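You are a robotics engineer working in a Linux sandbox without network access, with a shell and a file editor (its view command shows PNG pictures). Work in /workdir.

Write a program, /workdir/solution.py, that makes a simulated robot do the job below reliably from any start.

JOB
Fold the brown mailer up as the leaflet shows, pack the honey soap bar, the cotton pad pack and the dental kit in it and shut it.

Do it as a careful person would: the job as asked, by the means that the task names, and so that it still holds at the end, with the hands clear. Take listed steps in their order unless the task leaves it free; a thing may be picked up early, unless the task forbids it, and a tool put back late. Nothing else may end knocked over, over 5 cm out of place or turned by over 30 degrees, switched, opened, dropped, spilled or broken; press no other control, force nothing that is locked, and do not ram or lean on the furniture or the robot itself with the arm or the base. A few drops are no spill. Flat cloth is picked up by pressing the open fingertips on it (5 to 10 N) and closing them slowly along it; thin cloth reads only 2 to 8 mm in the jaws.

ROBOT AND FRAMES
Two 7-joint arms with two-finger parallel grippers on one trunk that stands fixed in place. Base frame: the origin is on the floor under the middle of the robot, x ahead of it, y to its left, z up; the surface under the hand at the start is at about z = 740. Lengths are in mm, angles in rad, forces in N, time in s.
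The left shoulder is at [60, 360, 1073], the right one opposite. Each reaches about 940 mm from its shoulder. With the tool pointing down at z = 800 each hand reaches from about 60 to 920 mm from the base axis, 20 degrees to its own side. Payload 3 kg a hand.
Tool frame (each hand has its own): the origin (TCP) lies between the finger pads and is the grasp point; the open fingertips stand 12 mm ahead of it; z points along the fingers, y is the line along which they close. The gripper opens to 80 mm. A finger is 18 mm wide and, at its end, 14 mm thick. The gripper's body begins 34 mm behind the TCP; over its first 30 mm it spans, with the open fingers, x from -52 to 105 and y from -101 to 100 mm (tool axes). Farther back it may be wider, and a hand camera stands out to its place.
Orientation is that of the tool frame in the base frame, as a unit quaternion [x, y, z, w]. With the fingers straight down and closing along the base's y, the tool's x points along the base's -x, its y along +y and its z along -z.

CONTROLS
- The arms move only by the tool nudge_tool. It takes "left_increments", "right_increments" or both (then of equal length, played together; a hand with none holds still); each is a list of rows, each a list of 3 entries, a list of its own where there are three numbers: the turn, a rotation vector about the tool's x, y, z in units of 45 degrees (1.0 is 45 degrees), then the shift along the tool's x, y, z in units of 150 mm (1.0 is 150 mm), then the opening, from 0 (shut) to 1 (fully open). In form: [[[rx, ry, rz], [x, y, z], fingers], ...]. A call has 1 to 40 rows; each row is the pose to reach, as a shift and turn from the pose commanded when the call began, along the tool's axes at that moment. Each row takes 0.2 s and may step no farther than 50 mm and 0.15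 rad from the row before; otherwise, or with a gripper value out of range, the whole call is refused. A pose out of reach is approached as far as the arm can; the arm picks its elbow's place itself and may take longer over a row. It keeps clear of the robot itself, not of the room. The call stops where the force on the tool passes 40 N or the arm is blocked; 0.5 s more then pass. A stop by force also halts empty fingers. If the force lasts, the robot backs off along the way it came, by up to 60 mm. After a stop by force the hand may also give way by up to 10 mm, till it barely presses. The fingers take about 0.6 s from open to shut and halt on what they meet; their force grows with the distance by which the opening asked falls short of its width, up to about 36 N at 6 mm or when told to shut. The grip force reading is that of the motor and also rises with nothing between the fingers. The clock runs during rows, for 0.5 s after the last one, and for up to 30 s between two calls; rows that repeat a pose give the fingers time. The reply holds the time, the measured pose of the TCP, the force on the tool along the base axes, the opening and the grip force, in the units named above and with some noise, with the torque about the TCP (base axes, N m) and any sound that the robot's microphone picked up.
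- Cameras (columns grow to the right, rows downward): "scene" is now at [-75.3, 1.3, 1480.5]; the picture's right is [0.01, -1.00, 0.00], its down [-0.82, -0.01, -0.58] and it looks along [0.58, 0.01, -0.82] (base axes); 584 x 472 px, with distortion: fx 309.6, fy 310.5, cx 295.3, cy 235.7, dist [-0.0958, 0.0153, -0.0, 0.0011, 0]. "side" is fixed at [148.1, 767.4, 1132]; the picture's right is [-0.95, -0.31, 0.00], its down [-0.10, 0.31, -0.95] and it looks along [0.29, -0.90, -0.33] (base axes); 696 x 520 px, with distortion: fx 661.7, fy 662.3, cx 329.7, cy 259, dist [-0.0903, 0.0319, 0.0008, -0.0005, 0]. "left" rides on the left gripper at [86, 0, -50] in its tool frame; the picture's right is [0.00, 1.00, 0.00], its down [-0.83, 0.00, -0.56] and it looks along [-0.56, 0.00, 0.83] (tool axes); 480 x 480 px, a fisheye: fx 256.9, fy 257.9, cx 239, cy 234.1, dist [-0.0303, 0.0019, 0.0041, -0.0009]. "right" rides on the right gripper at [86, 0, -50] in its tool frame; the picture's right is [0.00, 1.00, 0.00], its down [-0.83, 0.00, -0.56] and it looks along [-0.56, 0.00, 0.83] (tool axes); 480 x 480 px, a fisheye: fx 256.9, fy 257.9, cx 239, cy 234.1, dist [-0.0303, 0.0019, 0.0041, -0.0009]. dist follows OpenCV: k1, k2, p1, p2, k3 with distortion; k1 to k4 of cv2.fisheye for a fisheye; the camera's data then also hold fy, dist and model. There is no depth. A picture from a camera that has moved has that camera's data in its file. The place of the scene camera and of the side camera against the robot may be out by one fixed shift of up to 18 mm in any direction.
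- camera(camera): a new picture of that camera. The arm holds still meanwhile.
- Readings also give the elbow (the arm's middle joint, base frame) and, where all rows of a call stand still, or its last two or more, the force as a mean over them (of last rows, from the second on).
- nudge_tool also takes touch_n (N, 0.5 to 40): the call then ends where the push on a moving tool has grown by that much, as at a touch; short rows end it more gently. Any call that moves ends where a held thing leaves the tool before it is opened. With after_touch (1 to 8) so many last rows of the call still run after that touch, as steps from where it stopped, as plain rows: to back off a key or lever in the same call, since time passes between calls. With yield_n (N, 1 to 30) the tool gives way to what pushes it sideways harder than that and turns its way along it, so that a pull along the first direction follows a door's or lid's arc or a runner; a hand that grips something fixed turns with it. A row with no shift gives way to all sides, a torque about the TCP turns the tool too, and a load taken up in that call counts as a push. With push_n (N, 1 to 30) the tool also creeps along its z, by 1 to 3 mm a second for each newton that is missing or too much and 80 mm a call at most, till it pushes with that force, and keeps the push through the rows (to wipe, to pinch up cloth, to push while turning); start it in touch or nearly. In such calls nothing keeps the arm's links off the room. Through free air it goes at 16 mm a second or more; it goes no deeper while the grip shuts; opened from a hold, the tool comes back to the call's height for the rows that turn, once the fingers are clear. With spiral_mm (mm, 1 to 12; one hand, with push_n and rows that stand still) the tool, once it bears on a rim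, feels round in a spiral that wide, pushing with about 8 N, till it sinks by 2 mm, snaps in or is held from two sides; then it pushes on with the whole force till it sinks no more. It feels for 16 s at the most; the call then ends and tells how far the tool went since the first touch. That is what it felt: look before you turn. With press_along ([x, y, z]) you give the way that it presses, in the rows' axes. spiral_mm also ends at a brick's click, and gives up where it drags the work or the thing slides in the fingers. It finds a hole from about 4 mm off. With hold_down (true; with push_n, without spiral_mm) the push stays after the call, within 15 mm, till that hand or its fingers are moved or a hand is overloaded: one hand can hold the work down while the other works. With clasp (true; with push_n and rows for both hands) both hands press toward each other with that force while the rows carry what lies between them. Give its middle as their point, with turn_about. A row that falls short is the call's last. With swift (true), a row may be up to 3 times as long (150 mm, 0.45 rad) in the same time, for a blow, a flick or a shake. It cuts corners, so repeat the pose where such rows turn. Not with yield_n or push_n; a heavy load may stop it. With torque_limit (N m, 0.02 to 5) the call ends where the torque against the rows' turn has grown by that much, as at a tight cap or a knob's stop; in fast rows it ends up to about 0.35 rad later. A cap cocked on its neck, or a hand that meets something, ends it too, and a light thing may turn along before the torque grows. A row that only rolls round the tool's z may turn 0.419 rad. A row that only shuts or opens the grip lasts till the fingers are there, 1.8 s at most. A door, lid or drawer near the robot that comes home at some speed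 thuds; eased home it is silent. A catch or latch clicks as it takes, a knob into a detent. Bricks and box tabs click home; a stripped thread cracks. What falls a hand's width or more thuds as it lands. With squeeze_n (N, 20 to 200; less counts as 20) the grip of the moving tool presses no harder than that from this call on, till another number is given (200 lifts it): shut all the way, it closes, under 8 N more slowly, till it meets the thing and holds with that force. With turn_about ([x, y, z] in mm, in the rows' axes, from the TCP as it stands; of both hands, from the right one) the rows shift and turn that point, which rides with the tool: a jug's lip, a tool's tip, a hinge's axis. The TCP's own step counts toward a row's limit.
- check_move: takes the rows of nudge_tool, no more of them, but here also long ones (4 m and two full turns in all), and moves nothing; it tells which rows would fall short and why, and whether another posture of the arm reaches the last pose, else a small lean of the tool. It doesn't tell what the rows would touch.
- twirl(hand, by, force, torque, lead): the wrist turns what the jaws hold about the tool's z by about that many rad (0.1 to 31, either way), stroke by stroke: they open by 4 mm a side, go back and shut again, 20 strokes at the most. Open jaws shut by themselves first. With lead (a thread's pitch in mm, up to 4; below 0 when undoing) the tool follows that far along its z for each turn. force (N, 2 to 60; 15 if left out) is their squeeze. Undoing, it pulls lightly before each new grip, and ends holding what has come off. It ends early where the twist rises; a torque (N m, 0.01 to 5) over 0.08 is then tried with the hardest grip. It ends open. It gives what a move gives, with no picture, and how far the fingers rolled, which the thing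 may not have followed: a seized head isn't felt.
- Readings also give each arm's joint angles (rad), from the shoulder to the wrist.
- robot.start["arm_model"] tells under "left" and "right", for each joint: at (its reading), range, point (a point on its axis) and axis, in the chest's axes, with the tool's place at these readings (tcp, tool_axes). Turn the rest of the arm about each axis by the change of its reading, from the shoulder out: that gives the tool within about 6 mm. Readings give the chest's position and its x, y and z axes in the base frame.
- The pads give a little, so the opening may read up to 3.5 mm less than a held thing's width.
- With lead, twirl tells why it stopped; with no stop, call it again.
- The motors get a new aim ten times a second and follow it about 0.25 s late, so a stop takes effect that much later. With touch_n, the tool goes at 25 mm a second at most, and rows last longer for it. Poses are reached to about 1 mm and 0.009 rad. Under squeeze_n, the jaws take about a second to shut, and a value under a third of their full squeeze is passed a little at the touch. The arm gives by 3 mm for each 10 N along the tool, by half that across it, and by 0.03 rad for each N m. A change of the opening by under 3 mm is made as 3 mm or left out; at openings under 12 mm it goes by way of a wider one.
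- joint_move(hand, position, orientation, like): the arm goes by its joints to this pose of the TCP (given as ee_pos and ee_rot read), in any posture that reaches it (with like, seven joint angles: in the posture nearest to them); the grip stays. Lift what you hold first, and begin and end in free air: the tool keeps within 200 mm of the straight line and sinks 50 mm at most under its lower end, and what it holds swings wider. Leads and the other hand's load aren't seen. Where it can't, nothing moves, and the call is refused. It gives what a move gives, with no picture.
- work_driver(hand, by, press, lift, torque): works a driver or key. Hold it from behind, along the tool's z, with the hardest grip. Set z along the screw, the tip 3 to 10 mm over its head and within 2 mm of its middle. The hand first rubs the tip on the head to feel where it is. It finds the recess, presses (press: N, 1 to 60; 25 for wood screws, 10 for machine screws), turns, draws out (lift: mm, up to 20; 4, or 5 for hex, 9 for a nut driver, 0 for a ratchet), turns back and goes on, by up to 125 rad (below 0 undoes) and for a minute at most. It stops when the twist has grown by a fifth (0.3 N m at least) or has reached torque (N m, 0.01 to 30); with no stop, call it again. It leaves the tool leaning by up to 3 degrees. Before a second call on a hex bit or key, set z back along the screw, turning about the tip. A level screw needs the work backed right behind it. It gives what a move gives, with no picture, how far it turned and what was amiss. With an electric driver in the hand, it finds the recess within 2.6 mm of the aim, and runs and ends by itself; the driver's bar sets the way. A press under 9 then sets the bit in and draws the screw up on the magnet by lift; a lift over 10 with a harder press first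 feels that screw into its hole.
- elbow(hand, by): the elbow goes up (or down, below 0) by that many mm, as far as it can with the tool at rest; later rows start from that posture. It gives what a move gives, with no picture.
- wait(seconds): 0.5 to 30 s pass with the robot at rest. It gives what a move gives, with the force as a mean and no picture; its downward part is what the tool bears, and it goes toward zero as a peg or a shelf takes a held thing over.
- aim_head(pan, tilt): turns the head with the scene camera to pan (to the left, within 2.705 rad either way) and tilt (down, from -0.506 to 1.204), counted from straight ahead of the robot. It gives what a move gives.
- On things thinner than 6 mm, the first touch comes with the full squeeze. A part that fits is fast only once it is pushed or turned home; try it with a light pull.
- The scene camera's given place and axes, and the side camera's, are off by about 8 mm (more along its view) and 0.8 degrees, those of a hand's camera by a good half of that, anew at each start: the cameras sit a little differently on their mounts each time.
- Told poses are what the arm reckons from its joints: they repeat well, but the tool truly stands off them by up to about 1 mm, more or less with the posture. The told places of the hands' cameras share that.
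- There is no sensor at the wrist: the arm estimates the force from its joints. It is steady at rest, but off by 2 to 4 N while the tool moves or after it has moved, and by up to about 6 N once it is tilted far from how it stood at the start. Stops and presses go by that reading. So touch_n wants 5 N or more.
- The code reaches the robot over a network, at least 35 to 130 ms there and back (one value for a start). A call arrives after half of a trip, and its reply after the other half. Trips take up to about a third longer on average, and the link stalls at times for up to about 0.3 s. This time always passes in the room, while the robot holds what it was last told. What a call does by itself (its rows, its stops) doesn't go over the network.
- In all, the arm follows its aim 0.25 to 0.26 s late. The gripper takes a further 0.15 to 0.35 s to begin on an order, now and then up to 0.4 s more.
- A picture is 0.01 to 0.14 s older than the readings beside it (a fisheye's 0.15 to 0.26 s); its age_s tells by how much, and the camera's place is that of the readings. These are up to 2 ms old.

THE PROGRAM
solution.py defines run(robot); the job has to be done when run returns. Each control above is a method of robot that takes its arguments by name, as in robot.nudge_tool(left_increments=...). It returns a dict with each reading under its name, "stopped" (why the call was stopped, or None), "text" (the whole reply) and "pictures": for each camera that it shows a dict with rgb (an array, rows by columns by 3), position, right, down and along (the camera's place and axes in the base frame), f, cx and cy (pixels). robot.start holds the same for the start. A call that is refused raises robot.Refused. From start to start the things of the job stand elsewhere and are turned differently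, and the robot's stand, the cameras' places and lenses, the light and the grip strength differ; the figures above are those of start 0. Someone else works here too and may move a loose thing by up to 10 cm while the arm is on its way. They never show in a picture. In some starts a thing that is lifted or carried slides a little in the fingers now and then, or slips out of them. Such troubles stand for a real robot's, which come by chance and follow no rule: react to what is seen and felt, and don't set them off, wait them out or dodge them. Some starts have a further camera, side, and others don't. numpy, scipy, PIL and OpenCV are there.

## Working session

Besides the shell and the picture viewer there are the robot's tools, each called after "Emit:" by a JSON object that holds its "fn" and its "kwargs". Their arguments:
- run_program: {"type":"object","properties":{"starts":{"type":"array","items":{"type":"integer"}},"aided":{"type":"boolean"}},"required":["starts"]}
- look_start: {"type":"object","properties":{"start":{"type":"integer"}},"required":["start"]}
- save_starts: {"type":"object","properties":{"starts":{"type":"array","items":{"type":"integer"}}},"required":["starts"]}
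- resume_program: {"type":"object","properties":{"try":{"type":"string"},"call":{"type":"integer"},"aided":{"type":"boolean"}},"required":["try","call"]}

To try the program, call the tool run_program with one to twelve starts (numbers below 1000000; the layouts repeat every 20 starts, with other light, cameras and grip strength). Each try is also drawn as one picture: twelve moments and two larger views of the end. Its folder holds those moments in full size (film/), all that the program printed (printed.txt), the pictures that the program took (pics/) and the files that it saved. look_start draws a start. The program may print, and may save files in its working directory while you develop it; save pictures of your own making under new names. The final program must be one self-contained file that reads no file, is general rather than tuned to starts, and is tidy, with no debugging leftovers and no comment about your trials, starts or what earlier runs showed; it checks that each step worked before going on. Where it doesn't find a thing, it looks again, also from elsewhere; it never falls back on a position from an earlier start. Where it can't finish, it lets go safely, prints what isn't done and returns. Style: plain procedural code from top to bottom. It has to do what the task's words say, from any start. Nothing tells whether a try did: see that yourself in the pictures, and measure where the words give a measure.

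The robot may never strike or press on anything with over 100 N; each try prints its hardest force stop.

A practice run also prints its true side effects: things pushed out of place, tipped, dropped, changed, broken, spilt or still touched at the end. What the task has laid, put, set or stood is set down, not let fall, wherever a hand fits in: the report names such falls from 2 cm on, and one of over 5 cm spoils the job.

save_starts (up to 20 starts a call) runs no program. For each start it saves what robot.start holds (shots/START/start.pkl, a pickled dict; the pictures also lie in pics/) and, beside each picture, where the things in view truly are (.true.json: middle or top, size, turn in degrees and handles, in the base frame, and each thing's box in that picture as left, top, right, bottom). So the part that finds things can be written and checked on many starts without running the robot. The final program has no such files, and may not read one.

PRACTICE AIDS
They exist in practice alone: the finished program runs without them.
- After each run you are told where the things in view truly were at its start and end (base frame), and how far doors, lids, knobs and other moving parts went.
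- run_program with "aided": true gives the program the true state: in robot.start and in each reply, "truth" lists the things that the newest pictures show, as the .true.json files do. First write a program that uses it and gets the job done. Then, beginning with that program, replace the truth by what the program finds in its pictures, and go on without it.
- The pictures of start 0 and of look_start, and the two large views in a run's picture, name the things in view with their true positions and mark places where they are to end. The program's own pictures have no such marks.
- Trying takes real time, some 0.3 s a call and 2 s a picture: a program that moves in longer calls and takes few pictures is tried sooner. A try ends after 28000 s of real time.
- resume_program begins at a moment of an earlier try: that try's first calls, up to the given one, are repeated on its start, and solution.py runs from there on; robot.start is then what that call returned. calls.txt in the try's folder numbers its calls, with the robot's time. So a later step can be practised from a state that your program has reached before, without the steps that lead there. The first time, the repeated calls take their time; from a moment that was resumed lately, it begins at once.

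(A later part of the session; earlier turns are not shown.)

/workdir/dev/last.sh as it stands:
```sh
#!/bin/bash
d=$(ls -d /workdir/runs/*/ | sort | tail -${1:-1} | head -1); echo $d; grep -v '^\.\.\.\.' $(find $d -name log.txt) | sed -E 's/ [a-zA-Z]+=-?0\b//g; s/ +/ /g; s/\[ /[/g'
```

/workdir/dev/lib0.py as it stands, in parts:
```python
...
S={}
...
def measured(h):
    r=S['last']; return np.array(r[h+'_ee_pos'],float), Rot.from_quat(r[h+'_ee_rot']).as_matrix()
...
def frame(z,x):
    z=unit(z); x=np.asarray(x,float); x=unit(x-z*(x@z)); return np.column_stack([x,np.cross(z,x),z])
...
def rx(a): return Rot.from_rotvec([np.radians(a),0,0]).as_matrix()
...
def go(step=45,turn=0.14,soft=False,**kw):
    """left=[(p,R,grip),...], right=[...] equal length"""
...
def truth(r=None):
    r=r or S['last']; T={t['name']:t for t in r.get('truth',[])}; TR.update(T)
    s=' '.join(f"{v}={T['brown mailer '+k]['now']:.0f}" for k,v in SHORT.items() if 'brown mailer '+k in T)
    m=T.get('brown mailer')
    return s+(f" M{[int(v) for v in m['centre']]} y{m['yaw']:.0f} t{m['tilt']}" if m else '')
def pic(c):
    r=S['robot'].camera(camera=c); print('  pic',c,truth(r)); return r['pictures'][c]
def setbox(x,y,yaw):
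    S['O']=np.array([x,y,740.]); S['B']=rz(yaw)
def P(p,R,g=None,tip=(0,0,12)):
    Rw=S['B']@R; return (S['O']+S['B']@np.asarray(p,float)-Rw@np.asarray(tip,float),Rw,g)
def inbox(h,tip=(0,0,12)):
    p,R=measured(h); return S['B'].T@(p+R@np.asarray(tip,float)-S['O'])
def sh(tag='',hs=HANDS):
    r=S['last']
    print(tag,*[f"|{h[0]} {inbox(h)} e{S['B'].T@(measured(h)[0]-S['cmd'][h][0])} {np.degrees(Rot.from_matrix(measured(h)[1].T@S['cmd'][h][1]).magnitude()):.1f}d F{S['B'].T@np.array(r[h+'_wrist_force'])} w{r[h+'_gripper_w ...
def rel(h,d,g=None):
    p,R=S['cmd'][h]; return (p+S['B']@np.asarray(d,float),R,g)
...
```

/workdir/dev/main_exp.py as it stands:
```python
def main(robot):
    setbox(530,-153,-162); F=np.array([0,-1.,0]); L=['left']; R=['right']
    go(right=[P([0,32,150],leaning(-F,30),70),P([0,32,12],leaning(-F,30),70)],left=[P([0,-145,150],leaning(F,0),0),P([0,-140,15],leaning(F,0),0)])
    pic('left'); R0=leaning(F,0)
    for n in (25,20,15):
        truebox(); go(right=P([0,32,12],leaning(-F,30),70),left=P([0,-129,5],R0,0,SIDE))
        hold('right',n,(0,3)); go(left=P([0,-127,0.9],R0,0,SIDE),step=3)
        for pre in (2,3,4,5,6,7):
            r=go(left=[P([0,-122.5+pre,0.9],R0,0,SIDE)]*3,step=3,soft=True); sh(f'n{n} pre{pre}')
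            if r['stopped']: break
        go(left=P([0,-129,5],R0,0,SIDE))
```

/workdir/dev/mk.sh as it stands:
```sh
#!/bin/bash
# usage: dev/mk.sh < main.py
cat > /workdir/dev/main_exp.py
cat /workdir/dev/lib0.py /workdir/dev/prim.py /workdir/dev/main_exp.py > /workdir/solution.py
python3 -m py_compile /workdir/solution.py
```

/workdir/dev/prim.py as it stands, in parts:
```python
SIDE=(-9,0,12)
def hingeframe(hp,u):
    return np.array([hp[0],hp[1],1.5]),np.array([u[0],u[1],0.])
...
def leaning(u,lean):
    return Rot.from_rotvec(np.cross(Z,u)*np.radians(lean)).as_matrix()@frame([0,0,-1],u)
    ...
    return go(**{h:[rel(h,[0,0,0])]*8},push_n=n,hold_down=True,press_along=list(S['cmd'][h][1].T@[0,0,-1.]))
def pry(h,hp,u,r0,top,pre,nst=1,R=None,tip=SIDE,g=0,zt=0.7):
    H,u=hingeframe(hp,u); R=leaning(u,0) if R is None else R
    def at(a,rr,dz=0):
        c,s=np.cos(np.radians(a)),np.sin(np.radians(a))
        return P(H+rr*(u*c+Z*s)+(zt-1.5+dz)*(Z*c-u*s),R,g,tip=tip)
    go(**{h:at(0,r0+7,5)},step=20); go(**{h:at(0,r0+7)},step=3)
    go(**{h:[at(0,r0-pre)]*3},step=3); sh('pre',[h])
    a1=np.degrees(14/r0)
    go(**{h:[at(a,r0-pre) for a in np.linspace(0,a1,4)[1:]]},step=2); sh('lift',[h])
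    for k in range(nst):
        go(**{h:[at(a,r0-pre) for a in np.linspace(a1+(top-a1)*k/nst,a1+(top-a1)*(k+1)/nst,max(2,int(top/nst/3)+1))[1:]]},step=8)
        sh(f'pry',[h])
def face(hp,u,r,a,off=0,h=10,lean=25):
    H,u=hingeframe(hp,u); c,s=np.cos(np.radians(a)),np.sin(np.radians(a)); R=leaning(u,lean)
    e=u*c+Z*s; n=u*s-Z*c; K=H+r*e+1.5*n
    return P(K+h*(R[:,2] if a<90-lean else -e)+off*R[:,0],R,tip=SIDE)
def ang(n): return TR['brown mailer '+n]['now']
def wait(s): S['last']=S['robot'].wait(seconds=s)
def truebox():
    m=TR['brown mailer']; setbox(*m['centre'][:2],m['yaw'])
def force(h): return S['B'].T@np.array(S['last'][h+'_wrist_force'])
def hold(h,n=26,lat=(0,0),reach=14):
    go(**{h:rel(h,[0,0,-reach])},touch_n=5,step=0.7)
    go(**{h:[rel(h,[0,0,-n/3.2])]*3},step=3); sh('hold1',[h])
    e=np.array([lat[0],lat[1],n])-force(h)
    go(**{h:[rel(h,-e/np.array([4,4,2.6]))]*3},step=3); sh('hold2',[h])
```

```bash
cd /workdir && dev/last.sh
```

```text
/workdir/runs/022_start9/
 pic left M[530, -153, 741] y-162 t0
NOTE stopped in row 10 (right hand): the force on the tool changed by as much as was asked; the commanded pose now lies on the row's line, as far along as the tool got
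hold1 |r [0.1 32. 7.2] e[-0.6 -0.3 7.4] 0.2d F[4.8 0.6 23.7] w70 M[530, -153, 741] y-162 t0
hold2 |r [0.1 32.1 7.2] e[-1.8 0.3 7.9] 0.1d F[2.1 0.9 23. ] w70 M[530, -153, 741] y-162 t0
n25 pre2 |l [0.1 -131.2 0.4] e[0.1 -1.6 -0.5] 0.3d F[-0.3 -8.1 2.4] w0 |r [0.1 32.1 7.2] e[-1.8 0.3 7.9] 0.1d F[1.9 1.2 22.8] w70 M[530, -153, 741] y-162 t0
n25 pre3 |l [-0. -131.2 0.4] e[-0. -2.6 -0.5] 0.3d F[-0.2 -8.1 2.3] w0 |r [0.1 32.1 7.2] e[-1.8 0.3 7.9] 0.1d F[1.8 1.2 22.6] w70 M[530, -153, 741] y-162 t0
n25 pre4 |l [-0.5 -130.4 0.7] e[-0.5 -2.8 -0.2] 0.3d F[-1.5 -9.9 2.7] w0 |r [-0.2 32.8 7.2] e[-2.1 1. 7.9] 0.1d F[-0.1 2.8 21.5] w70 M[530, -154, 741] y-162 t0
n25 pre5 |l [-0.5 -130.3 0.7] e[-0.5 -3.7 -0.2] 0.4d F[-0.8 -11.5 3. ] w0 |r [-0.2 32.8 7.2] e[-2.1 1. 7.9] 0.1d F[-0.1 2.8 21.2] w70 M[530, -154, 741] y-162 t0
n25 pre6 |l [-0.4 -129.1 0.5] e[-0.4 -3.5 -0.4] 0.4d F[-1.3 -12.6 3.5] w0 |r [-0.4 33.7 7.3] e[-2.3 1.9 8. ] 0.1d F[-0.5 3.9 20.5] w70 M[531, -155, 741] y-162 t0
n25 pre7 |l [-0.9 -128.2 0.6] e[-0.9 -3.6 -0.3] 0.4d F[-1.9 -13.9 3.9] w0 |r [-0.4 34.2 7.3] e[-2.3 2.4 8. ] 0.2d F[0.6 5.1 20.6] w70 M[531, -155, 741] y-162 t0
NOTE stopped in row 9 (right hand): the force on the tool changed by as much as was asked; the commanded pose now lies on the row's line, as far along as the tool got
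hold1 |r [0.1 31.6 7.3] e[-0.1 0. 6. ] 0.2d F[4.6 -0. 17.2] w70 F=1 M[531, -155, 741] y-162 t0
hold2 |r [0.2 31.7 7.3] e[-1.2 0.8 7. ] 0.1d F[2.7 0.1 19.2] w70 F=1 M[531, -155, 741] y-162 t0
n20 pre2 |l [0.4 -130.6 0.9] e[0.5 -1.1 0. ] 0.1d F[-0.7 -3.4 0.2] w0 |r [0.2 31.7 7.3] e[-1.2 0.8 7. ] 0.1d F[3.7 1.9 19.3] w70 F=1 M[531, -155, 741] y-162 t0
n20 pre3 |l [0.4 -130.6 0.5] e[0.4 -2. -0.4] 0.3d F[1. -6.7 2. ] w0 |r [0.1 31.7 7.3] e[-1.2 0.8 7. ] 0.1d F[3.6 2. 19.2] w70 F=1 M[531, -155, 741] y-162 t0
n20 pre4 |l [0.4 -130.5 0.5] e[0.4 -2.9 -0.4] 0.3d F[0.8 -9.6 3.5] w0 |r [0.1 31.7 7.3] e[-1.3 0.8 7. ] 0.1d F[3.4 2.1 19.1] w70 F=1 M[531, -155, 741] y-162 t0
n20 pre5 |l [0. -129.8 0.1] e[0. -3.3 -0.8] 0.4d F[0.1 -10.8 3.6] w0 |r [-0.4 32.4 7.3] e[-1.8 1.5 7. ] 0.1d F[1.4 3.3 18.9] w70 F=1 M[531, -156, 741] y-162 t0
n20 pre6 |l [0. -129.7 0.1] e[0. -4.2 -0.8] 0.4d F[0.5 -12.6 4.4] w0 |r [-0.4 32.4 7.3] e[-1.8 1.5 7. ] 0.1d F[1.3 3.4 18.8] w70 F=1 M[532, -156, 741] y-162 t0
n20 pre7 |l [-0.1 -128.1 0.4] e[-0.1 -3.5 -0.5] 0.4d F[0.6 -11.9 2.9] w0 |r [-0.5 33.2 7.4] e[-1.9 2.3 7.1] 0.2d F[0.3 2.4 17.5] w70 F=1 M[532, -157, 741] y-162 t0
hold1 |r [-0.2 32.2 7.4] e[-0.3 -0.2 4.4] 0.2d F[3.4 0.9 13.2] w70 F=1 M[532, -157, 741] y-162 t0
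hold2 |r [-0.1 32.2 7.4] e[-1. 0.3 5.1] 0.0d F[1.7 3. 12.7] w70 F=1 M[532, -157, 741] y-162 t0
n15 pre2 |l [0.3 -130.9 0.6] e[0.3 -1.4 -0.3] 0.1d F[-0.8 -4.3 -0.6] w0 |r [-0.2 32.2 7.4] e[-1.1 0.3 5.1] 0.0d F[1.6 3.2 12.7] w70 F=1 M[532, -157, 741] y-162 t0
n15 pre3 |l [0.3 -130.9 0.3] e[0.3 -2.3 -0.6] 0.3d F[0.3 -7.7 0.8] w0 |r [-0.2 32.2 7.4] e[-1.1 0.3 5.1] 0.1d F[1.5 3.3 12.5] w70 M[532, -157, 741] y-162 t0
n15 pre4 |l [0.2 -130.7 0.3] e[0.2 -3.2 -0.6] 0.3d F[0.3 -10.4 2.5] w0 |r [-0.2 32.3 7.5] e[-1.1 0.4 5.2] 0.1d F[1.3 3.4 12.2] w70 M[532, -157, 741] y-162 t0
n15 pre5 |l [-0.2 -129.5 0.2] e[-0.2 -3. -0.7] 0.3d F[-2.4 -10.6 1.8] w0 |r [-0.3 33. 7.4] e[-1.2 1.1 5.1] 0.1d F[1.7 4.4 12.2] w70 M[533, -158, 741] y-162 t0
n15 pre6 |l [-0.3 -128.7 0.4] e[-0.4 -3.1 -0.5] 0.4d F[-1.2 -11.1 3.1] w0 |r [-0.5 33.3 7.4] e[-1.4 1.3 5.1] 0.2d F[1.6 5.3 11.4] w70 M[533, -159, 741] y-162 t0
n15 pre7 |l [-0.3 -128.7 0.4] e[-0.4 -4.1 -0.5] 0.4d F[-2.7 -11.8 3.2] w0 |r [-0.5 33.3 7.4] e[-1.4 1.3 5.1] 0.2d F[1.5 5.3 11.4] w70 M[533, -159, 741] y-162 t0
```

```bash
cd /workdir
sed -i "s/go(\*\*{h:at(0,r0+7)},step=3)/go(**{h:at(0,r0+3)},step=3)/; s/go(\*\*{h:\[at(0,r0-pre)\]\*3},step=3)/go(**{h:[at(0,r0-pre)]*3},step=1.2)/; s/; sh('hold1',\[h\])//" dev/prim.py
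dev/mk.sh <<'E'
def main(robot):
    setbox(530,-153,-162); F=np.array([0,-1.,0]); L=['left']; R=['right']
    go(right=[P([0,27,150],leaning(-F,30),70),P([0,27,12],leaning(-F,30),70)],left=[P([0,-145,150],leaning(F,0),0),P([0,-140,15],leaning(F,0),0)])
    hold('right',18,(0,3)); pic('left')
    pry('left',(0,-57.5),F,65,52,4.5)
    f=lambda *a,**k: face((0,-57.5),F,65,*a,**k)
    go(left=[f(48,0,2,0),f(46,0,10,5)],step=5); sh('tr')
    go(left=[f(a,lean=min(25,a-42)) for a in range(52,133,5)]); sh('over'); wait(15)
    go(left=[f(a) for a in range(130,60,-10)]+[f(65,15),P([0,-130,150],leaning(F,25))]); sh('rest',L)
    go(right=[P([0,40,60],leaning(-F,28)),P([0,310,60],leaning(-F,0),0),P([0,310,15],leaning(-F,0),0)]); truebox()
    pic('scene')
    go(left=[P([0,-70,120],leaning(F,25),70),P([0,-15,45],leaning(F,25),70),P([0,-15,12],leaning(F,25),70)]); sh('in',L)
    hold('left',18,(0,-3))
    pry('right',(0,57.5),-F,236,48,4,3)
    go(right=rel('right',[0,90,0]),step=15); sh('rel',R); pic('scene')
E
```

```text
(no output)
```

Emit:
{"fn": "run_program", "kwargs": {"starts": [9], "aided": true}}

```text
start 9: the program ran to its end; ended at 70 s after 29 calls; force stops 0; side effects: welcome box is still touched; picture: runs/023_start9/film.png
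truly, at the start (base frame, mm): brown mailer middle [530.0, -153.0, 741.0], turned -162.0 degrees; honey soap bar middle [510.0, 265.0, 753.0], turned 152.0 degrees; brown mailer inside top [531.0, -157.0, 743.0], turned -162.0 degrees; cotton pad pack middle [459.0, 199.0, 752.0], turned 145.0 degrees; dental kit middle [414.0, 141.0, 752.0], turned 140.0 degrees; brown mailer back wall middle [558.0, -239.0, 741.0], turned to -0.0 degrees (shut 90.0, open 0.0); brown mailer right outer wall middle [405.0, -194.0, 741.0], turned to -0.0 degrees (shut 90.0, open 0.0); brown mailer right back ear middle [443.0, -275.0, 741.0], turned to 0.0 degrees (shut 90.0, open 0.0); brown mailer right wall top middle [371.0, -205.0, 741.0], turned to 0.0 degrees (shut 90.0, open 0.0); brown mailer front wall middle [502.0, -68.0, 741.0], turned to 0.0 degrees (shut 90.0, open 0.0); brown mailer right front ear middle [388.0, -106.0, 741.0], turned to -0.0 degrees (shut 90.0, open 0.0); brown mailer right inner wall middle [338.0, -216.0, 741.0], turned to 0.0 degrees (shut 90.0, open 0.0); brown mailer right lid wing middle [480.0, -357.0, 741.0], turned to 0.0 degrees (shut 90.0, open 0.0); brown mailer lid middle [585.0, -323.0, 741.0], turned to -0.0 degrees (shut 90.0, open 0.0); welcome goods tray middle [464.0, 206.0, 744.0], turned 142.0 degrees; brown mailer left back ear middle [672.0, -200.0, 741.0], turned to 0.0 degrees (shut 90.0, open 0.0)
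truly, at the end (base frame, mm): brown mailer middle [530.0, -155.0, 741.0], turned -162.0 degrees; honey soap bar middle [510.0, 265.0, 753.0], turned 152.0 degrees; brown mailer inside top [531.0, -158.0, 743.0], turned -162.0 degrees; cotton pad pack middle [459.0, 199.0, 752.0], turned 145.0 degrees; dental kit middle [414.0, 141.0, 752.0], turned 140.0 degrees; brown mailer front wall middle [503.0, -71.0, 753.0], turned to 20.0 degrees (shut 90.0, open 0.0); brown mailer back wall middle [558.0, -240.0, 741.0], turned to -0.0 degrees (shut 90.0, open 0.0); brown mailer left outer wall middle [655.0, -114.0, 742.0], turned to 0.3 degrees (shut 90.0, open 0.0); brown mailer right outer wall middle [406.0, -195.0, 742.0], turned to 0.3 degrees (shut 90.0, open 0.0); brown mailer left front ear middle [618.0, -35.0, 752.0], turned to 0.0 degrees (shut 90.0, open 0.0); brown mailer right front ear middle [389.0, -109.0, 752.0], turned to 0.0 degrees (shut 90.0, open 0.0); brown mailer left back ear middle [672.0, -202.0, 742.0], turned to 0.0 degrees (shut 90.0, open 0.0); brown mailer right back ear middle [443.0, -276.0, 742.0], turned to 0.0 degrees (shut 90.0, open 0.0); brown mailer left wall top middle [689.0, -103.0, 742.0], turned to -0.0 degrees (shut 90.0, open 0.0); brown mailer right wall top middle [372.0, -206.0, 742.0], turned to -0.0 degrees (shut 90.0, open 0.0); brown mailer tuck flap middle [612.0, -405.0, 742.0], turned to 0.0 degrees (shut 90.0, open 0.0)
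truly, parts that move: brown mailer back wall turns from 90 (shut) to 0 (open) degrees: -0 at the start, -0 to 1.7 on the way, -0 at the end; brown mailer right outer wall turns from 90 (shut) to 0 (open) degrees: -0 at the start, -0 to 0.3 on the way, 0.3 at the end; brown mailer right back ear turns from 90 (shut) to 0 (open) degrees: 0 at the start, 0 to 0 on the way, 0 at the end; brown mailer right wall top turns from 90 (shut) to 0 (open) degrees: 0 at the start, 0 to 0 on the way, -0 at the end; brown mailer front wall turns from 90 (shut) to 0 (open) degrees: 0 at the start, 0 to 48.1 on the way, 20 at the end; brown mailer right front ear turns from 90 (shut) to 0 (open) degrees: -0 at the start, -0 to -0 on the way, 0 at the end; brown mailer right inner wall turns from 90 (shut) to 0 (open) degrees: 0 at the start, 0 to 0 on the way, 0 at the end; brown mailer right lid wing turns from 90 (shut) to 0 (open) degrees: 0 at the start, 0 to 0 on the way, 0 at the end
```

```bash
cd /workdir && dev/last.sh
```

```text
/workdir/runs/023_start9/
NOTE stopped in row 10 (right hand): the force on the tool changed by as much as was asked; the commanded pose now lies on the row's line, as far along as the tool got
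hold2 |r [0.3 26.9 7.4] e[-1.2 0.5 6.6] 0.2d F[3.4 0.7 19.6] w69 M[530, -153, 741] y-162 t0
 pic left M[530, -153, 741] y-162 t0
pre |l [-0.9 -130. 0.6] e[-0.9 -3. -0.1] 0.3d F[0.3 -6.1 1.7] w0 M[530, -154, 741] y-162 t0
lift |l [-0.7 -129.1 11.5] e[-0.7 -3.2 -2.1] 0.6d F[-1.7 -9. -1.7] w0 F=10 M[530, -154, 742] y-162 t0
pry |l [-0.8 -108.6 49.1] e[-0.8 -4.1 0.4] 0.5d F[0.7 -10.3 4.6] w0 F=48 M[531, -155, 741] y-162 t0
tr |l [0. -112.8 36.9] e[0. -0.9 0.5] 0.3d F[0.8 -2. 1.1] w0 |r [-0.2 28.5 7.3] e[-1.8 2.2 6.5] 0.2d F[0.7 4.2 16. ] w69 F=20 M[531, -155, 741] y-162 t0
over |l [-1.3 -30.8 39.4] e[-1.2 -0.8 -0.1] 0.4d F[-0.3 -2.6 1.8] w0 |r [-0.2 28.5 7.3] e[-1.8 2.2 6.5] 0.2d F[-0.2 3.3 15.6] w69 F=20 M[531, -155, 741] y-162 t0
rest |l [-0.4 -130.8 149.1] e[-0.3 -0.8 -0.9] 0.4d F[-0.4 -2. 0.8] w0 F=20 M[531, -155, 741] y-162 t0
 pic scene F=20 M[530, -155, 742] y-162 t0
in |l [-0.1 -14.6 12.3] e[-0.1 0.4 0.3] 0.3d F[-0.4 -0.9 0. ] w70 F=20 M[530, -155, 742] y-162 t0
NOTE stopped in row 10 (left hand): the force on the tool changed by as much as was asked; the commanded pose now lies on the row's line, as far along as the tool got
hold2 |l [-0.6 -14.9 6.6] e[-0.3 0.7 8.4] 0.3d F[2.6 -6. 17.4] w70 F=20 M[530, -155, 741] y-162 t0
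pre |r [0.1 301.4 0.5] e[0.1 2.9 -0.2] 0.2d F[-4. 8.7 1. ] w0 F=20 M[530, -155, 741] y-162 t0
lift |r [0.6 300.8 13.3] e[0.6 2.7 -1.2] 0.3d F[-1.5 9.2 -0.8] w0 F=20 B=2 L=2 M[530, -155, 741] y-162 t0
pry |r [0.3 287.6 72.5] e[0.3 0.6 -1. ] 0.6d F[-0.4 1.4 -0.9] w0 F=20 M[530, -155, 741] y-162 t0
pry |r [0.3 261.8 127.4] e[0.4 0.7 -0.2] 0.5d F[-1.9 1.7 0.9] w0 F=20 M[530, -155, 741] y-162 t0
pry |r [1.2 223.2 172.9] e[1.2 0.9 -0.5] 0.5d F[-0.6 1.6 0.4] w0 F=20 M[530, -155, 741] y-162 t0
rel |r [0.3 313.6 172.7] e[0.3 1.4 -0.7] 0.7d F[-1.7 0.6 -0.8] w0 F=20 M[530, -155, 741] y-162 t0
 pic scene F=20 M[530, -155, 741] y-162 t0
```

```bash
cd /workdir
cat runs/023_start9/calls.txt | cut -c1-150
```

```text
1 4.3 s nudge_tool
2 6.9 s nudge_tool
3 8.3 s nudge_tool
4 9.4 s nudge_tool
5 9.5 s camera
6 10.5 s nudge_tool
7 11.7 s nudge_tool
8 14.0 s nudge_tool
9 16.4 s nudge_tool
10 20.3 s nudge_tool
11 21.9 s nudge_tool
12 25.8 s nudge_tool
13 41.4 s wait
14 44.3 s nudge_tool
15 46.8 s nudge_tool
16 46.8 s camera
17 48.6 s nudge_tool
18 51.2 s nudge_tool
19 52.6 s nudge_tool
20 53.9 s nudge_tool
21 54.7 s nudge_tool
22 55.8 s nudge_tool
23 58.0 s nudge_tool
24 60.4 s nudge_tool
25 62.9 s nudge_tool
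26 65.5 s nudge_tool
27 68.0 s nudge_tool
28 69.8 s nudge_tool
29 69.8 s camera
```

```bash
cd /workdir && python3 - <<'E'
s=open('/workdir/dev/prim.py').read()
s=s.replace("g=0,zt=0.7):","g=0,zt=0.7,k=0):").replace("        return P(H+rr*(u*c+Z*s)+(zt-1.5+dz)","        return P(H+(rr-k*a)*(u*c+Z*s)+(zt-1.5+dz)").replace("for k in range(nst):\n        go(**{h:[at(a,r0-pre) for a in np.linspace(a1+(top-a1)*k/nst,a1+(top-a1)*(k+1)/nst","for i in range(nst):\n        go(**{h:[at(a,r0-pre) for a in np.linspace(a1+(top-a1)*i/nst,a1+(top-a1)*(i+1)/nst").replace("[1:]]},step=8)","[1:]]},step=5)")
s=s.replace("+off*R[:,0],R,tip=SIDE)","+off*u,R,tip=SIDE)")
open('/workdir/dev/prim.py','w').write(s)
E
dev/mk.sh <<'E'
def main(robot):
    setbox(530,-153,-162); F=np.array([0,-1.,0]); L=['left']; R=['right']
    go(right=[P([0,27,150],leaning(-F,30),70),P([0,27,12],leaning(-F,30),70)],left=[P([0,-145,150],leaning(F,0),0),P([0,-140,15],leaning(F,0),0)])
    hold('right',18,(0,3)); pic('left')
    pry('left',(0,-57.5),F,65,56,4.5)
    f=lambda *a,**k: face((0,-57.5),F,65,*a,**k)
    go(left=[rel('left',[0,-30,0]),f(22,10)])
    go(left=[f(a) for a in range(22,133,5)]); sh('over'); wait(15)
    go(left=[f(a) for a in range(130,60,-10)]+[f(65,15),P([0,-130,150],leaning(F,25))]); sh('rest',L)
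    go(right=[P([0,40,60],leaning(-F,28)),P([0,310,60],leaning(-F,0),0),P([0,310,15],leaning(-F,0),0)]); truebox()
    pic('scene')
    go(left=[P([0,-70,120],leaning(F,25),70),P([0,-15,45],leaning(F,25),70),P([0,-15,12],leaning(F,25),70)]); sh('in',L)
    hold('left',18,(0,-3))
    pry('right',(0,57.5),-F,235,36,4,8,k=0.15)
    go(right=rel('right',[0,60,0]),step=15); sh('rel',R); pic('scene')
E
```

```text
(no output)
```

Emit:
{"fn": "run_program", "kwargs": {"starts": [9], "aided": true}}

```text
start 9: the program ran to its end; ended at 63 s after 25 calls; force stops 1, the hardest at 40 N; side effects: welcome box is still touched; picture: runs/024_start9/film.png
truly, at the start (base frame, mm): brown mailer middle [530.0, -153.0, 741.0], turned -162.0 degrees; honey soap bar middle [510.0, 265.0, 753.0], turned 152.0 degrees; brown mailer inside top [531.0, -157.0, 743.0], turned -162.0 degrees; cotton pad pack middle [459.0, 199.0, 752.0], turned 145.0 degrees; dental kit middle [414.0, 141.0, 752.0], turned 140.0 degrees; brown mailer back wall middle [558.0, -239.0, 741.0], turned to -0.0 degrees (shut 90.0, open 0.0); brown mailer right outer wall middle [405.0, -194.0, 741.0], turned to -0.0 degrees (shut 90.0, open 0.0); brown mailer right back ear middle [443.0, -275.0, 741.0], turned to 0.0 degrees (shut 90.0, open 0.0); brown mailer right wall top middle [371.0, -205.0, 741.0], turned to 0.0 degrees (shut 90.0, open 0.0); brown mailer front wall middle [502.0, -68.0, 741.0], turned to 0.0 degrees (shut 90.0, open 0.0); brown mailer right front ear middle [388.0, -106.0, 741.0], turned to -0.0 degrees (shut 90.0, open 0.0); brown mailer right inner wall middle [338.0, -216.0, 741.0], turned to 0.0 degrees (shut 90.0, open 0.0); brown mailer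 right lid wing middle [480.0, -357.0, 741.0], turned to 0.0 degrees (shut 90.0, open 0.0); brown mailer lid middle [585.0, -323.0, 741.0], turned to -0.0 degrees (shut 90.0, open 0.0); welcome goods tray middle [464.0, 206.0, 744.0], turned 142.0 degrees; brown mailer left back ear middle [672.0, -200.0, 741.0], turned to 0.0 degrees (shut 90.0, open 0.0)
truly, at the end (base frame, mm): brown mailer middle [530.0, -154.0, 741.0], turned -162.0 degrees; honey soap bar middle [510.0, 265.0, 753.0], turned 152.0 degrees; brown mailer inside top [531.0, -157.0, 743.0], turned -162.0 degrees; cotton pad pack middle [459.0, 199.0, 752.0], turned 145.0 degrees; dental kit middle [414.0, 141.0, 752.0], turned 140.0 degrees; brown mailer tuck flap middle [611.0, -404.0, 742.0], turned to 0.1 degrees (shut 90.0, open 0.0); brown mailer front wall middle [510.0, -92.0, 773.0], turned to 76.3 degrees (shut 90.0, open 0.0); brown mailer back wall middle [558.0, -239.0, 742.0], turned to 0.0 degrees (shut 90.0, open 0.0); brown mailer lid middle [585.0, -323.0, 742.0], turned to -0.0 degrees (shut 90.0, open 0.0); brown mailer left front ear middle [624.0, -55.0, 772.0], turned to 0.0 degrees (shut 90.0, open 0.0); brown mailer right front ear middle [395.0, -129.0, 772.0], turned to 0.0 degrees (shut 90.0, open 0.0); brown mailer left outer wall middle [654.0, -113.0, 742.0], turned to 0.2 degrees (shut 90.0, open 0.0); brown mailer right outer wall middle [405.0, -194.0, 742.0], turned to 0.2 degrees (shut 90.0, open 0.0); brown mailer left back ear middle [672.0, -201.0, 742.0], turned to 0.0 degrees (shut 90.0, open 0.0); brown mailer right back ear middle [443.0, -275.0, 742.0], turned to 0.0 degrees (shut 90.0, open 0.0); brown mailer left wall top middle [689.0, -102.0, 742.0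], turned to -0.0 degrees (shut 90.0, open 0.0)
truly, parts that move: brown mailer back wall turns from 90 (shut) to 0 (open) degrees: -0 at the start, -0 to 1.5 on the way, 0 at the end; brown mailer right outer wall turns from 90 (shut) to 0 (open) degrees: -0 at the start, -0 to 0.4 on the way, 0.2 at the end; brown mailer right back ear turns from 90 (shut) to 0 (open) degrees: 0 at the start, 0 to 0 on the way, 0 at the end; brown mailer right wall top turns from 90 (shut) to 0 (open) degrees: 0 at the start, 0 to 0 on the way, -0 at the end; brown mailer front wall turns from 90 (shut) to 0 (open) degrees: 0 at the start, 0 to 129.1 on the way, 76.3 at the end; brown mailer right front ear turns from 90 (shut) to 0 (open) degrees: -0 at the start, -0 to -0 on the way, 0 at the end; brown mailer right inner wall turns from 90 (shut) to 0 (open) degrees: 0 at the start, 0 to 0 on the way, 0 at the end; brown mailer right lid wing turns from 90 (shut) to 0 (open) degrees: 0 at the start, 0 to 0 on the way, 0 at the end
```

```bash
cd /workdir && dev/last.sh
```

```text
/workdir/runs/024_start9/
NOTE stopped in row 10 (right hand): the force on the tool changed by as much as was asked; the commanded pose now lies on the row's line, as far along as the tool got
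hold2 |r [0.3 26.9 7.4] e[-1.2 0.5 6.6] 0.2d F[3.4 0.7 19.6] w69 M[530, -153, 741] y-162 t0
 pic left M[530, -153, 741] y-162 t0
pre |l [-0.9 -130. 0.6] e[-0.9 -3. -0.1] 0.3d F[0.3 -6.1 1.7] w0 M[530, -154, 741] y-162 t0
lift |l [-0.7 -129.1 11.5] e[-0.7 -3.2 -2.1] 0.6d F[-1.7 -9. -1.7] w0 F=10 M[530, -154, 742] y-162 t0
pry |l [-0.8 -104.4 52.4] e[-0.8 -3.4 1.2] 0.4d F[0.2 -11.2 6.3] w0 F=53 M[531, -155, 741] y-162 t0
over |l [-0.6 -29.6 42.1] e[-0.5 0.4 2.6] 0.4d F[-0.5 -2.6 4.3] w0 |r [-0.2 28.8 7.2] e[-1.8 2.5 6.4] 0.2d F[-0.2 3.4 16. ] w69 F=129 M[531, -155, 741] y-162 t0
rest |l [-0.5 -130.9 149.2] e[-0.4 -0.9 -0.8] 0.5d F[-1.8 -2.3 0.4] w0 F=76 M[531, -155, 741] y-162 t0
 pic scene F=76 M[530, -155, 742] y-162 t0
in |l [-0.3 -15. 12.7] e[-0.2 0.1 0.7] 0.4d F[-0.4 -2. 1.2] w70 F=76 M[530, -155, 742] y-162 t0
NOTE stopped in row 9 (left hand): the force on the tool changed by as much as was asked; the commanded pose now lies on the row's line, as far along as the tool got
hold2 |l [-0.8 -14.9 6.9] e[-0.4 0.9 8.3] 0.6d F[0.4 -4.3 15. ] w70 F=76 M[530, -155, 741] y-162 t0
pre |r [1. 301. 0.2] e[1. 3.5 -0.5] 0.4d F[-2.2 10.8 2.1] w0 F=76 M[530, -154, 741] y-162 t0
lift |r [0.9 299.8 12.4] e[0.9 3.2 -2. ] 0.4d F[-1.8 8.7 0.7] w0 F=76 B=2 L=2 M[530, -154, 741] y-162 t0
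NOTE stopped in row 3 (left hand): the force on the tool passed its limit at 40 N (the readings are from after the stop); the commanded pose is now the measured one
 File "solution.py", line 108, in pry
 go(**{h:[at(a,r0-pre) for a in np.linspace(a1+(top-a1)*i/nst,a1+(top-a1)*(i+1)/nst,max(2,int(top/nst/3)+1))[1:]]},step=5)
 ~~^^^^^^^^^^^^^^^^^^^^^^^^^^^^^^^^^^^^^^^^^^^^^^^^^^^^^^^^^^^^^^^^^^^^^^^^^^^^^^^^^^^^^^^^^^^^^^^^^^^^^^^^^^^^^^^^^^^^^^^
 File "solution.py", line 57, in go
 if not soft and not ('touch_n' in kw and 'as much as' in r['text']): raise Stop(r['stopped'])
 ^^^^^^^^^^^^^^^^^^^^^^^^
<run_path>.Stop: stopped in row 3 (left hand): the force on the tool passed its limit at 40 N (the readings are from after the stop); the commanded pose is now the measured one

end |l [-0.6 -16. 7.2] e[-0.3 -0. 8.7] 0.4d F[0.7 -1.9 1.9] w70 |r [0.9 299.1 18. ] e[0. 0. 0.] 0.0d F[-2.5 0.6 -0.7] w0 F=76 M[530, -154, 741] y-162 t0
```

```bash
cd /workdir
dev/mk.sh <<'E'
def main(robot):
    setbox(530,-155,-162); F=np.array([0,-1.,0]); L=['left']; R=['right']
    RP=rx(-4)@frame([0,0,-1],[-1,0,0]); print(RP)
    go(right=[P([0,300,60],RP,60,(0,30,12))])
    go(left=[P([0,-70,120],leaning(F,25),70),P([0,-15,45],leaning(F,25),70),P([0,-15,12],leaning(F,25),70)]); sh('in',L)
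    hold('left',18,(0,-3))
    pry('right',(0,57.5),-F,235,36,4,8,R=RP,tip=(0,30,12),g=60,zt=1.3,k=0.15)
    go(right=rel('right',[0,60,0]),step=15); sh('rel',R); pic('scene')
E
```

```text
(no output)
```

Emit:
{"fn": "resume_program", "kwargs": {"try": "024_start9", "call": 16, "aided": true}}

```text
start 9: the program ran to its end; ended at 68 s after 11 calls; force stops 1, the hardest at 40 N; side effects: welcome box is still touched; picture: runs/025_start9/film.png
truly, at the start (base frame, mm): brown mailer middle [530.0, -153.0, 741.0], turned -162.0 degrees; honey soap bar middle [510.0, 265.0, 753.0], turned 152.0 degrees; brown mailer inside top [531.0, -157.0, 743.0], turned -162.0 degrees; cotton pad pack middle [459.0, 199.0, 752.0], turned 145.0 degrees; dental kit middle [414.0, 141.0, 752.0], turned 140.0 degrees; brown mailer back wall middle [558.0, -239.0, 741.0], turned to -0.0 degrees (shut 90.0, open 0.0); brown mailer right outer wall middle [405.0, -194.0, 741.0], turned to -0.0 degrees (shut 90.0, open 0.0); brown mailer right back ear middle [443.0, -275.0, 741.0], turned to 0.0 degrees (shut 90.0, open 0.0); brown mailer right wall top middle [371.0, -205.0, 741.0], turned to 0.0 degrees (shut 90.0, open 0.0); brown mailer front wall middle [502.0, -68.0, 741.0], turned to 0.0 degrees (shut 90.0, open 0.0); brown mailer right front ear middle [388.0, -106.0, 741.0], turned to -0.0 degrees (shut 90.0, open 0.0); brown mailer right inner wall middle [338.0, -216.0, 741.0], turned to 0.0 degrees (shut 90.0, open 0.0); brown mailer right lid wing middle [480.0, -357.0, 741.0], turned to 0.0 degrees (shut 90.0, open 0.0); brown mailer lid middle [585.0, -323.0, 741.0], turned to -0.0 degrees (shut 90.0, open 0.0); welcome goods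 tray middle [464.0, 206.0, 744.0], turned 142.0 degrees; brown mailer left back ear middle [672.0, -200.0, 741.0], turned to 0.0 degrees (shut 90.0, open 0.0)
truly, at the end (base frame, mm): brown mailer middle [529.0, -152.0, 742.0], turned -162.0 degrees; honey soap bar middle [510.0, 265.0, 753.0], turned 152.0 degrees; brown mailer inside top [531.0, -156.0, 743.0], turned -162.0 degrees; cotton pad pack middle [459.0, 199.0, 752.0], turned 145.0 degrees; dental kit middle [414.0, 141.0, 752.0], turned 140.0 degrees; brown mailer tuck flap middle [612.0, -402.0, 742.0], turned to 0.9 degrees (shut 90.0, open 0.0); brown mailer front wall middle [509.0, -90.0, 773.0], turned to 76.1 degrees (shut 90.0, open 0.0); brown mailer lid middle [585.0, -321.0, 742.0], turned to 0.0 degrees (shut 90.0, open 0.0); brown mailer back wall middle [558.0, -237.0, 742.0], turned to -0.0 degrees (shut 90.0, open 0.0); brown mailer right front ear middle [394.0, -128.0, 772.0], turned to 0.0 degrees (shut 90.0, open 0.0); brown mailer left front ear middle [623.0, -52.0, 772.0], turned to 0.0 degrees (shut 90.0, open 0.0); brown mailer right outer wall middle [405.0, -193.0, 742.0], turned to 0.1 degrees (shut 90.0, open 0.0); brown mailer left outer wall middle [654.0, -111.0, 742.0], turned to 0.1 degrees (shut 90.0, open 0.0); brown mailer right lid wing middle [480.0, -356.0, 742.0], turned to -0.0 degrees (shut 90.0, open 0.0); brown mailer left lid wing middle [691.0, -286.0, 742.0], turned to -0.0 degrees (shut 90.0, open 0.0); brown mailer right back ear middle [443.0, -274.0, 742.0], turned to 0.0 degrees (shut 90.0, open 0.0)
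truly, parts that move: brown mailer back wall turns from 90 (shut) to 0 (open) degrees: -0 at the start, -0 to 3.2 on the way, -0 at the end; brown mailer right outer wall turns from 90 (shut) to 0 (open) degrees: -0 at the start, -0 to 0.4 on the way, 0.1 at the end; brown mailer right back ear turns from 90 (shut) to 0 (open) degrees: 0 at the start, 0 to 0 on the way, 0 at the end; brown mailer right wall top turns from 90 (shut) to 0 (open) degrees: 0 at the start, 0 to 0 on the way, -0 at the end; brown mailer front wall turns from 90 (shut) to 0 (open) degrees: 0 at the start, 0 to 129.1 on the way, 76.1 at the end; brown mailer right front ear turns from 90 (shut) to 0 (open) degrees: -0 at the start, -0 to -0 on the way, 0 at the end; brown mailer right inner wall turns from 90 (shut) to 0 (open) degrees: 0 at the start, 0 to 0 on the way, 0 at the end; brown mailer right lid wing turns from 90 (shut) to 0 (open) degrees: 0 at the start, 0 to 0 on the way, -0 at the end
```

```bash
cd /workdir && dev/last.sh
```

```text
/workdir/runs/025_start9/
[[-1. 0. 0. ]
 [0. 1. -0.1]
 [0. -0.1 -1. ]]
in |l [0.8 -14.5 12.4] e[0.8 0.5 0.4] 0.4d F[-1.2 -2.7 0.2] w70 F=76 M[530, -155, 742] y-162 t0
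NOTE stopped in row 11 (left hand): the force on the tool changed by as much as was asked; the commanded pose now lies on the row's line, as far along as the tool got
hold2 |l [0.9 -14.6 6.9] e[-0.4 0.7 7.2] 0.2d F[0. -5.1 14.9] w70 F=76 M[530, -155, 741] y-162 t0
pre |r [-0.5 261.5 3.6] e[-0.5 2.9 0.2] 0.2d F[-2.5 10.8 -1.5] w62 F=76 M[530, -155, 741] y-162 t0
lift |r [-0.4 260.4 17.9] e[-0.4 2.7 0.8] 0.2d F[-1.1 9.7 -1.4] w63 F=76 B=2 L=3 M[530, -155, 741] y-162 t0
pry |r [-0.1 259.1 34.9] e[-0.1 3.5 1.6] 0.2d F[-0.3 10.4 0. ] w62 F=76 B=3 L=5 T=2 M[530, -155, 741] y-162 t0
NOTE stopped in row 3 (left hand): the force on the tool passed its limit at 40 N (the readings are from after the stop); the commanded pose is now the measured one
 File "solution.py", line 108, in pry
 go(**{h:[at(a,r0-pre) for a in np.linspace(a1+(top-a1)*i/nst,a1+(top-a1)*(i+1)/nst,max(2,int(top/nst/3)+1))[1:]]},step=5)
 ~~^^^^^^^^^^^^^^^^^^^^^^^^^^^^^^^^^^^^^^^^^^^^^^^^^^^^^^^^^^^^^^^^^^^^^^^^^^^^^^^^^^^^^^^^^^^^^^^^^^^^^^^^^^^^^^^^^^^^^^^
 File "solution.py", line 57, in go
 if not soft and not ('touch_n' in kw and 'as much as' in r['text']): raise Stop(r['stopped'])
 ^^^^^^^^^^^^^^^^^^^^^^^^
<run_path>.Stop: stopped in row 3 (left hand): the force on the tool passed its limit at 40 N (the readings are from after the stop); the commanded pose is now the measured one

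end |l [1.1 -15.1 7.3] e[-0.1 0.2 7.7] 0.0d F[-0.7 -2.3 2.1] w70 |r [-0.9 256.6 39.4] e[0. 0. 0.] 0.0d F[-1.5 1.6 0.5] w60 F=76 T=1 M[529, -152, 742] y-162 t0
```

```bash
cd /workdir
cat >> dev/prim.py <<'E'
def pry2(h,hp,u,r0,top,want,R,tip,g,zt,k=0,lift=12):
    H,u=hingeframe(hp,u)
    def at(a,rr,dz=0):
        c,s=np.cos(np.radians(a)),np.sin(np.radians(a))
        return P(H+rr*(u*c+Z*s)+(zt-1.5+dz)*(Z*c-u*s),R,g,tip=tip)
    go(**{h:at(0,r0+7,5)},step=20); go(**{h:at(0,r0+5)},step=3)
    go(**{h:at(0,r0-6)},step=0.7,touch_n=5); r=(inbox(h,tip)-H)@u; print('edge',r); r-=want/2.7
    go(**{h:[at(0,r)]*3},step=1.2); a=0; da=np.degrees(lift/r0)
    while True:
        c,s=np.cos(np.radians(a)),np.sin(np.radians(a)); e=u*c+Z*s
        d=(S['B'].T@(measured(h)[0]-S['cmd'][h][0]))@e; f=force(h)@e
        print(f'a={a:.0f} r={r:.1f} d={d:.1f} f={f:.1f} w={S["last"][h+"_gripper_width"]}',truth())
        if a>=top: break
        r+=np.clip((0.5*(3.3*d+f)-want)/3.5,-2,1.5)
        go(**{h:[at(a+da*i/3,r-k*a*da*i/3) for i in (1,2,3)]},step=2.5 if a==0 else 5); r-=k*a*da; a+=da
E
dev/mk.sh <<'E'
def main(robot):
    setbox(530,-155,-162); F=np.array([0,-1.,0]); L=['left']; R=['right']
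    RP=rx(-4)@frame([0,0,-1],[-1,0,0])
    go(right=[P([0,300,60],RP,60,(0,30,12))])
    go(left=[P([0,-70,120],leaning(F,25),70),P([0,-15,45],leaning(F,25),70),P([0,-15,12],leaning(F,25),70)]); sh('in',L)
    hold('left',24,(0,-3))
    pry2('right',(0,57.5),-F,235,40,7,RP,(0,30,12),60,1.3,k=0.006)
    go(right=rel('right',[0,60,0]),step=15); sh('rel',R); pic('scene')
E
```

```text
(no output)
```

Emit:
{"fn": "resume_program", "kwargs": {"try": "024_start9", "call": 16, "aided": true}}

```text
start 9: the program ran to its end; ended at 83 s after 25 calls; force stops 0; side effects: welcome box is still touched; picture: runs/026_start9/film.png
truly, at the start (base frame, mm): brown mailer middle [530.0, -153.0, 741.0], turned -162.0 degrees; honey soap bar middle [510.0, 265.0, 753.0], turned 152.0 degrees; brown mailer inside top [531.0, -157.0, 743.0], turned -162.0 degrees; cotton pad pack middle [459.0, 199.0, 752.0], turned 145.0 degrees; dental kit middle [414.0, 141.0, 752.0], turned 140.0 degrees; brown mailer back wall middle [558.0, -239.0, 741.0], turned to -0.0 degrees (shut 90.0, open 0.0); brown mailer right outer wall middle [405.0, -194.0, 741.0], turned to -0.0 degrees (shut 90.0, open 0.0); brown mailer right back ear middle [443.0, -275.0, 741.0], turned to 0.0 degrees (shut 90.0, open 0.0); brown mailer right wall top middle [371.0, -205.0, 741.0], turned to 0.0 degrees (shut 90.0, open 0.0); brown mailer front wall middle [502.0, -68.0, 741.0], turned to 0.0 degrees (shut 90.0, open 0.0); brown mailer right front ear middle [388.0, -106.0, 741.0], turned to -0.0 degrees (shut 90.0, open 0.0); brown mailer right inner wall middle [338.0, -216.0, 741.0], turned to 0.0 degrees (shut 90.0, open 0.0); brown mailer right lid wing middle [480.0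, -357.0, 741.0], turned to 0.0 degrees (shut 90.0, open 0.0); brown mailer lid middle [585.0, -323.0, 741.0], turned to -0.0 degrees (shut 90.0, open 0.0); welcome goods tray middle [464.0, 206.0, 744.0], turned 142.0 degrees; brown mailer left back ear middle [672.0, -200.0, 741.0], turned to 0.0 degrees (shut 90.0, open 0.0)
truly, at the end (base frame, mm): brown mailer middle [529.0, -152.0, 742.0], turned -162.0 degrees; honey soap bar middle [510.0, 265.0, 753.0], turned 152.0 degrees; brown mailer inside top [531.0, -156.0, 743.0], turned -162.0 degrees; cotton pad pack middle [459.0, 199.0, 752.0], turned 145.0 degrees; dental kit middle [414.0, 141.0, 752.0], turned 140.0 degrees; brown mailer front wall middle [509.0, -90.0, 773.0], turned to 76.3 degrees (shut 90.0, open 0.0); brown mailer back wall middle [557.0, -238.0, 741.0], turned to -0.0 degrees (shut 90.0, open 0.0); brown mailer left front ear middle [624.0, -53.0, 772.0], turned to 0.0 degrees (shut 90.0, open 0.0); brown mailer right front ear middle [395.0, -128.0, 772.0], turned to 0.0 degrees (shut 90.0, open 0.0); brown mailer left outer wall middle [654.0, -112.0, 742.0], turned to 0.2 degrees (shut 90.0, open 0.0); brown mailer right outer wall middle [405.0, -193.0, 742.0], turned to 0.3 degrees (shut 90.0, open 0.0); brown mailer tuck flap middle [611.0, -403.0, 742.0], turned to -0.0 degrees (shut 90.0, open 0.0); brown mailer left back ear middle [671.0, -199.0, 742.0], turned to 0.0 degrees (shut 90.0, open 0.0); brown mailer right back ear middle [442.0, -274.0, 742.0], turned to 0.0 degrees (shut 90.0, open 0.0); brown mailer lid middle [585.0, -322.0, 742.0], turned to 0.2 degrees (shut 90.0, open 0.0); brown mailer left wall top middle [688.0, -101.0, 742.0], turned to -0.0 degrees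 (shut 90.0, open 0.0)
truly, parts that move: brown mailer back wall turns from 90 (shut) to 0 (open) degrees: -0 at the start, -0 to -0 on the way, -0 at the end; brown mailer right outer wall turns from 90 (shut) to 0 (open) degrees: -0 at the start, -0 to 0.4 on the way, 0.3 at the end; brown mailer right back ear turns from 90 (shut) to 0 (open) degrees: 0 at the start, 0 to 0 on the way, 0 at the end; brown mailer right wall top turns from 90 (shut) to 0 (open) degrees: 0 at the start, 0 to 0 on the way, 0 at the end; brown mailer front wall turns from 90 (shut) to 0 (open) degrees: 0 at the start, 0 to 76.4 on the way, 76.3 at the end; brown mailer right front ear turns from 90 (shut) to 0 (open) degrees: -0 at the start, -0 to -0 on the way, 0 at the end; brown mailer right inner wall turns from 90 (shut) to 0 (open) degrees: 0 at the start, 0 to 0 on the way, 0 at the end; brown mailer right lid wing turns from 90 (shut) to 0 (open) degrees: 0 at the start, 0 to 0 on the way, 0 at the end
```

```bash
cd /workdir && dev/last.sh
```

```text
/workdir/runs/026_start9/
in |l [0.8 -14.5 12.4] e[0.8 0.5 0.4] 0.4d F[-1.2 -2.7 0.2] w70 F=76 M[530, -155, 742] y-162 t0
NOTE stopped in row 11 (left hand): the force on the tool changed by as much as was asked; the commanded pose now lies on the row's line, as far along as the tool got
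hold2 |l [0.6 -14.5 6.8] e[-0.6 1. 10.5] 0.4d F[1.5 -5.5 22.1] w70 F=76 M[530, -155, 741] y-162 t0
edge 235.24442998175044
a=0 r=232.7.5 f=1.1 w=60.8 F=76 M[530, -153, 741] y-162 t0
a=3 r=231.1.2 f=1.3 w=60.4 F=76 M[529, -152, 741] y-162 t0
a=6 r=229.3.0 f=1.1 w=60.4 F=76 M[529, -152, 741] y-162 t0
a=9 r=227.3.5 f=1.6 w=60.4 F=76 M[529, -152, 741] y-162 t0
a=12 r=225.7.0 f=1.1 w=60.4 F=76 M[529, -152, 741] y-162 t0
a=15 r=223.6.4.2 w=60.4 F=76 M[529, -152, 741] y-162 t0
a=18 r=221.6.6 f=2.1 w=60.4 F=76 M[529, -152, 741] y-162 t0
a=20 r=219.9.0.1 w=60.4 F=76 M[529, -152, 741] y-162 t0
a=23 r=217.5.6.4 w=60.4 F=76 M[529, -152, 741] y-162 t0
a=26 r=215.1.4 f=2.7 w=60.4 F=76 M[529, -152, 741] y-162 t0
a=29 r=213.2.4.9 w=60.4 F=76 M[529, -152, 741] y-162 t0
a=32 r=210.7.4 f=2.6 w=60.4 F=76 M[529, -152, 741] y-162 t0
a=35 r=208.7.6.1 w=60.4 F=76 M[529, -152, 741] y-162 t0
a=38 r=206.4.8.5 w=60.4 F=76 M[529, -152, 741] y-162 t0
a=41 r=203.7.1.5 w=60.4 F=76 M[529, -152, 742] y-162 t0
rel |r [0.2 241.8 136.9] e[0.2 0.4 -0. ] 0.2d F[-0.7 -0.5 1. ] w60 F=76 M[529, -152, 742] y-162 t0
 pic scene F=76 M[529, -152, 742] y-162 t0
```

```bash
cd /workdir && cat > dev/last.sh <<'E'
#!/bin/bash
d=$(ls -d /workdir/runs/*/ | sort | tail -${1:-1} | head -1); echo $d; grep -v '^\.\.\.\.' $(find $d -name log.txt) | grep -v 'changed by as much as was asked' | sed -E 's/ [a-zA-Z]+=-?0( |$)/ /g; s/ [a-zA-Z]+=-?0( |$)/ /g; s/ [a-zA-Z]+=-?0( |$)/ /g; s/ +/ /g; s/\[ /[/g'
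E
dev/mk.sh <<'E'
def main(robot):
    setbox(530,-155,-162); F=np.array([0,-1.,0]); L=['left']; R=['right']
    RP=rx(-4)@frame([0,0,-1],[-1,0,0]); T=(0,30,12)
    go(right=[P([0,300,60],RP,60,T)])
    go(left=[P([0,-70,120],leaning(F,25),70),P([0,-15,45],leaning(F,25),70),P([0,-15,12],leaning(F,25),70)]); sh('in',L)
    for n,g in ((24,70),(12,70),(24,0)):
        truebox(); go(left=[P([0,-15,12],leaning(F,25),g)]*4,right=P([0,298,6],RP,60,T))
        hold('left',n,(0,-3))
        go(right=P([0,296,1.3],RP,60,T),step=3)
        for y in (293,292,291,290,289,288,287):
            r=go(right=P([0,y,1.3],RP,60,T),step=1,soft=True); sh(f'y{y}')
            if r['stopped']: break
        go(right=P([0,300,6],RP,60,T))
E
```

```text
(no output)
```

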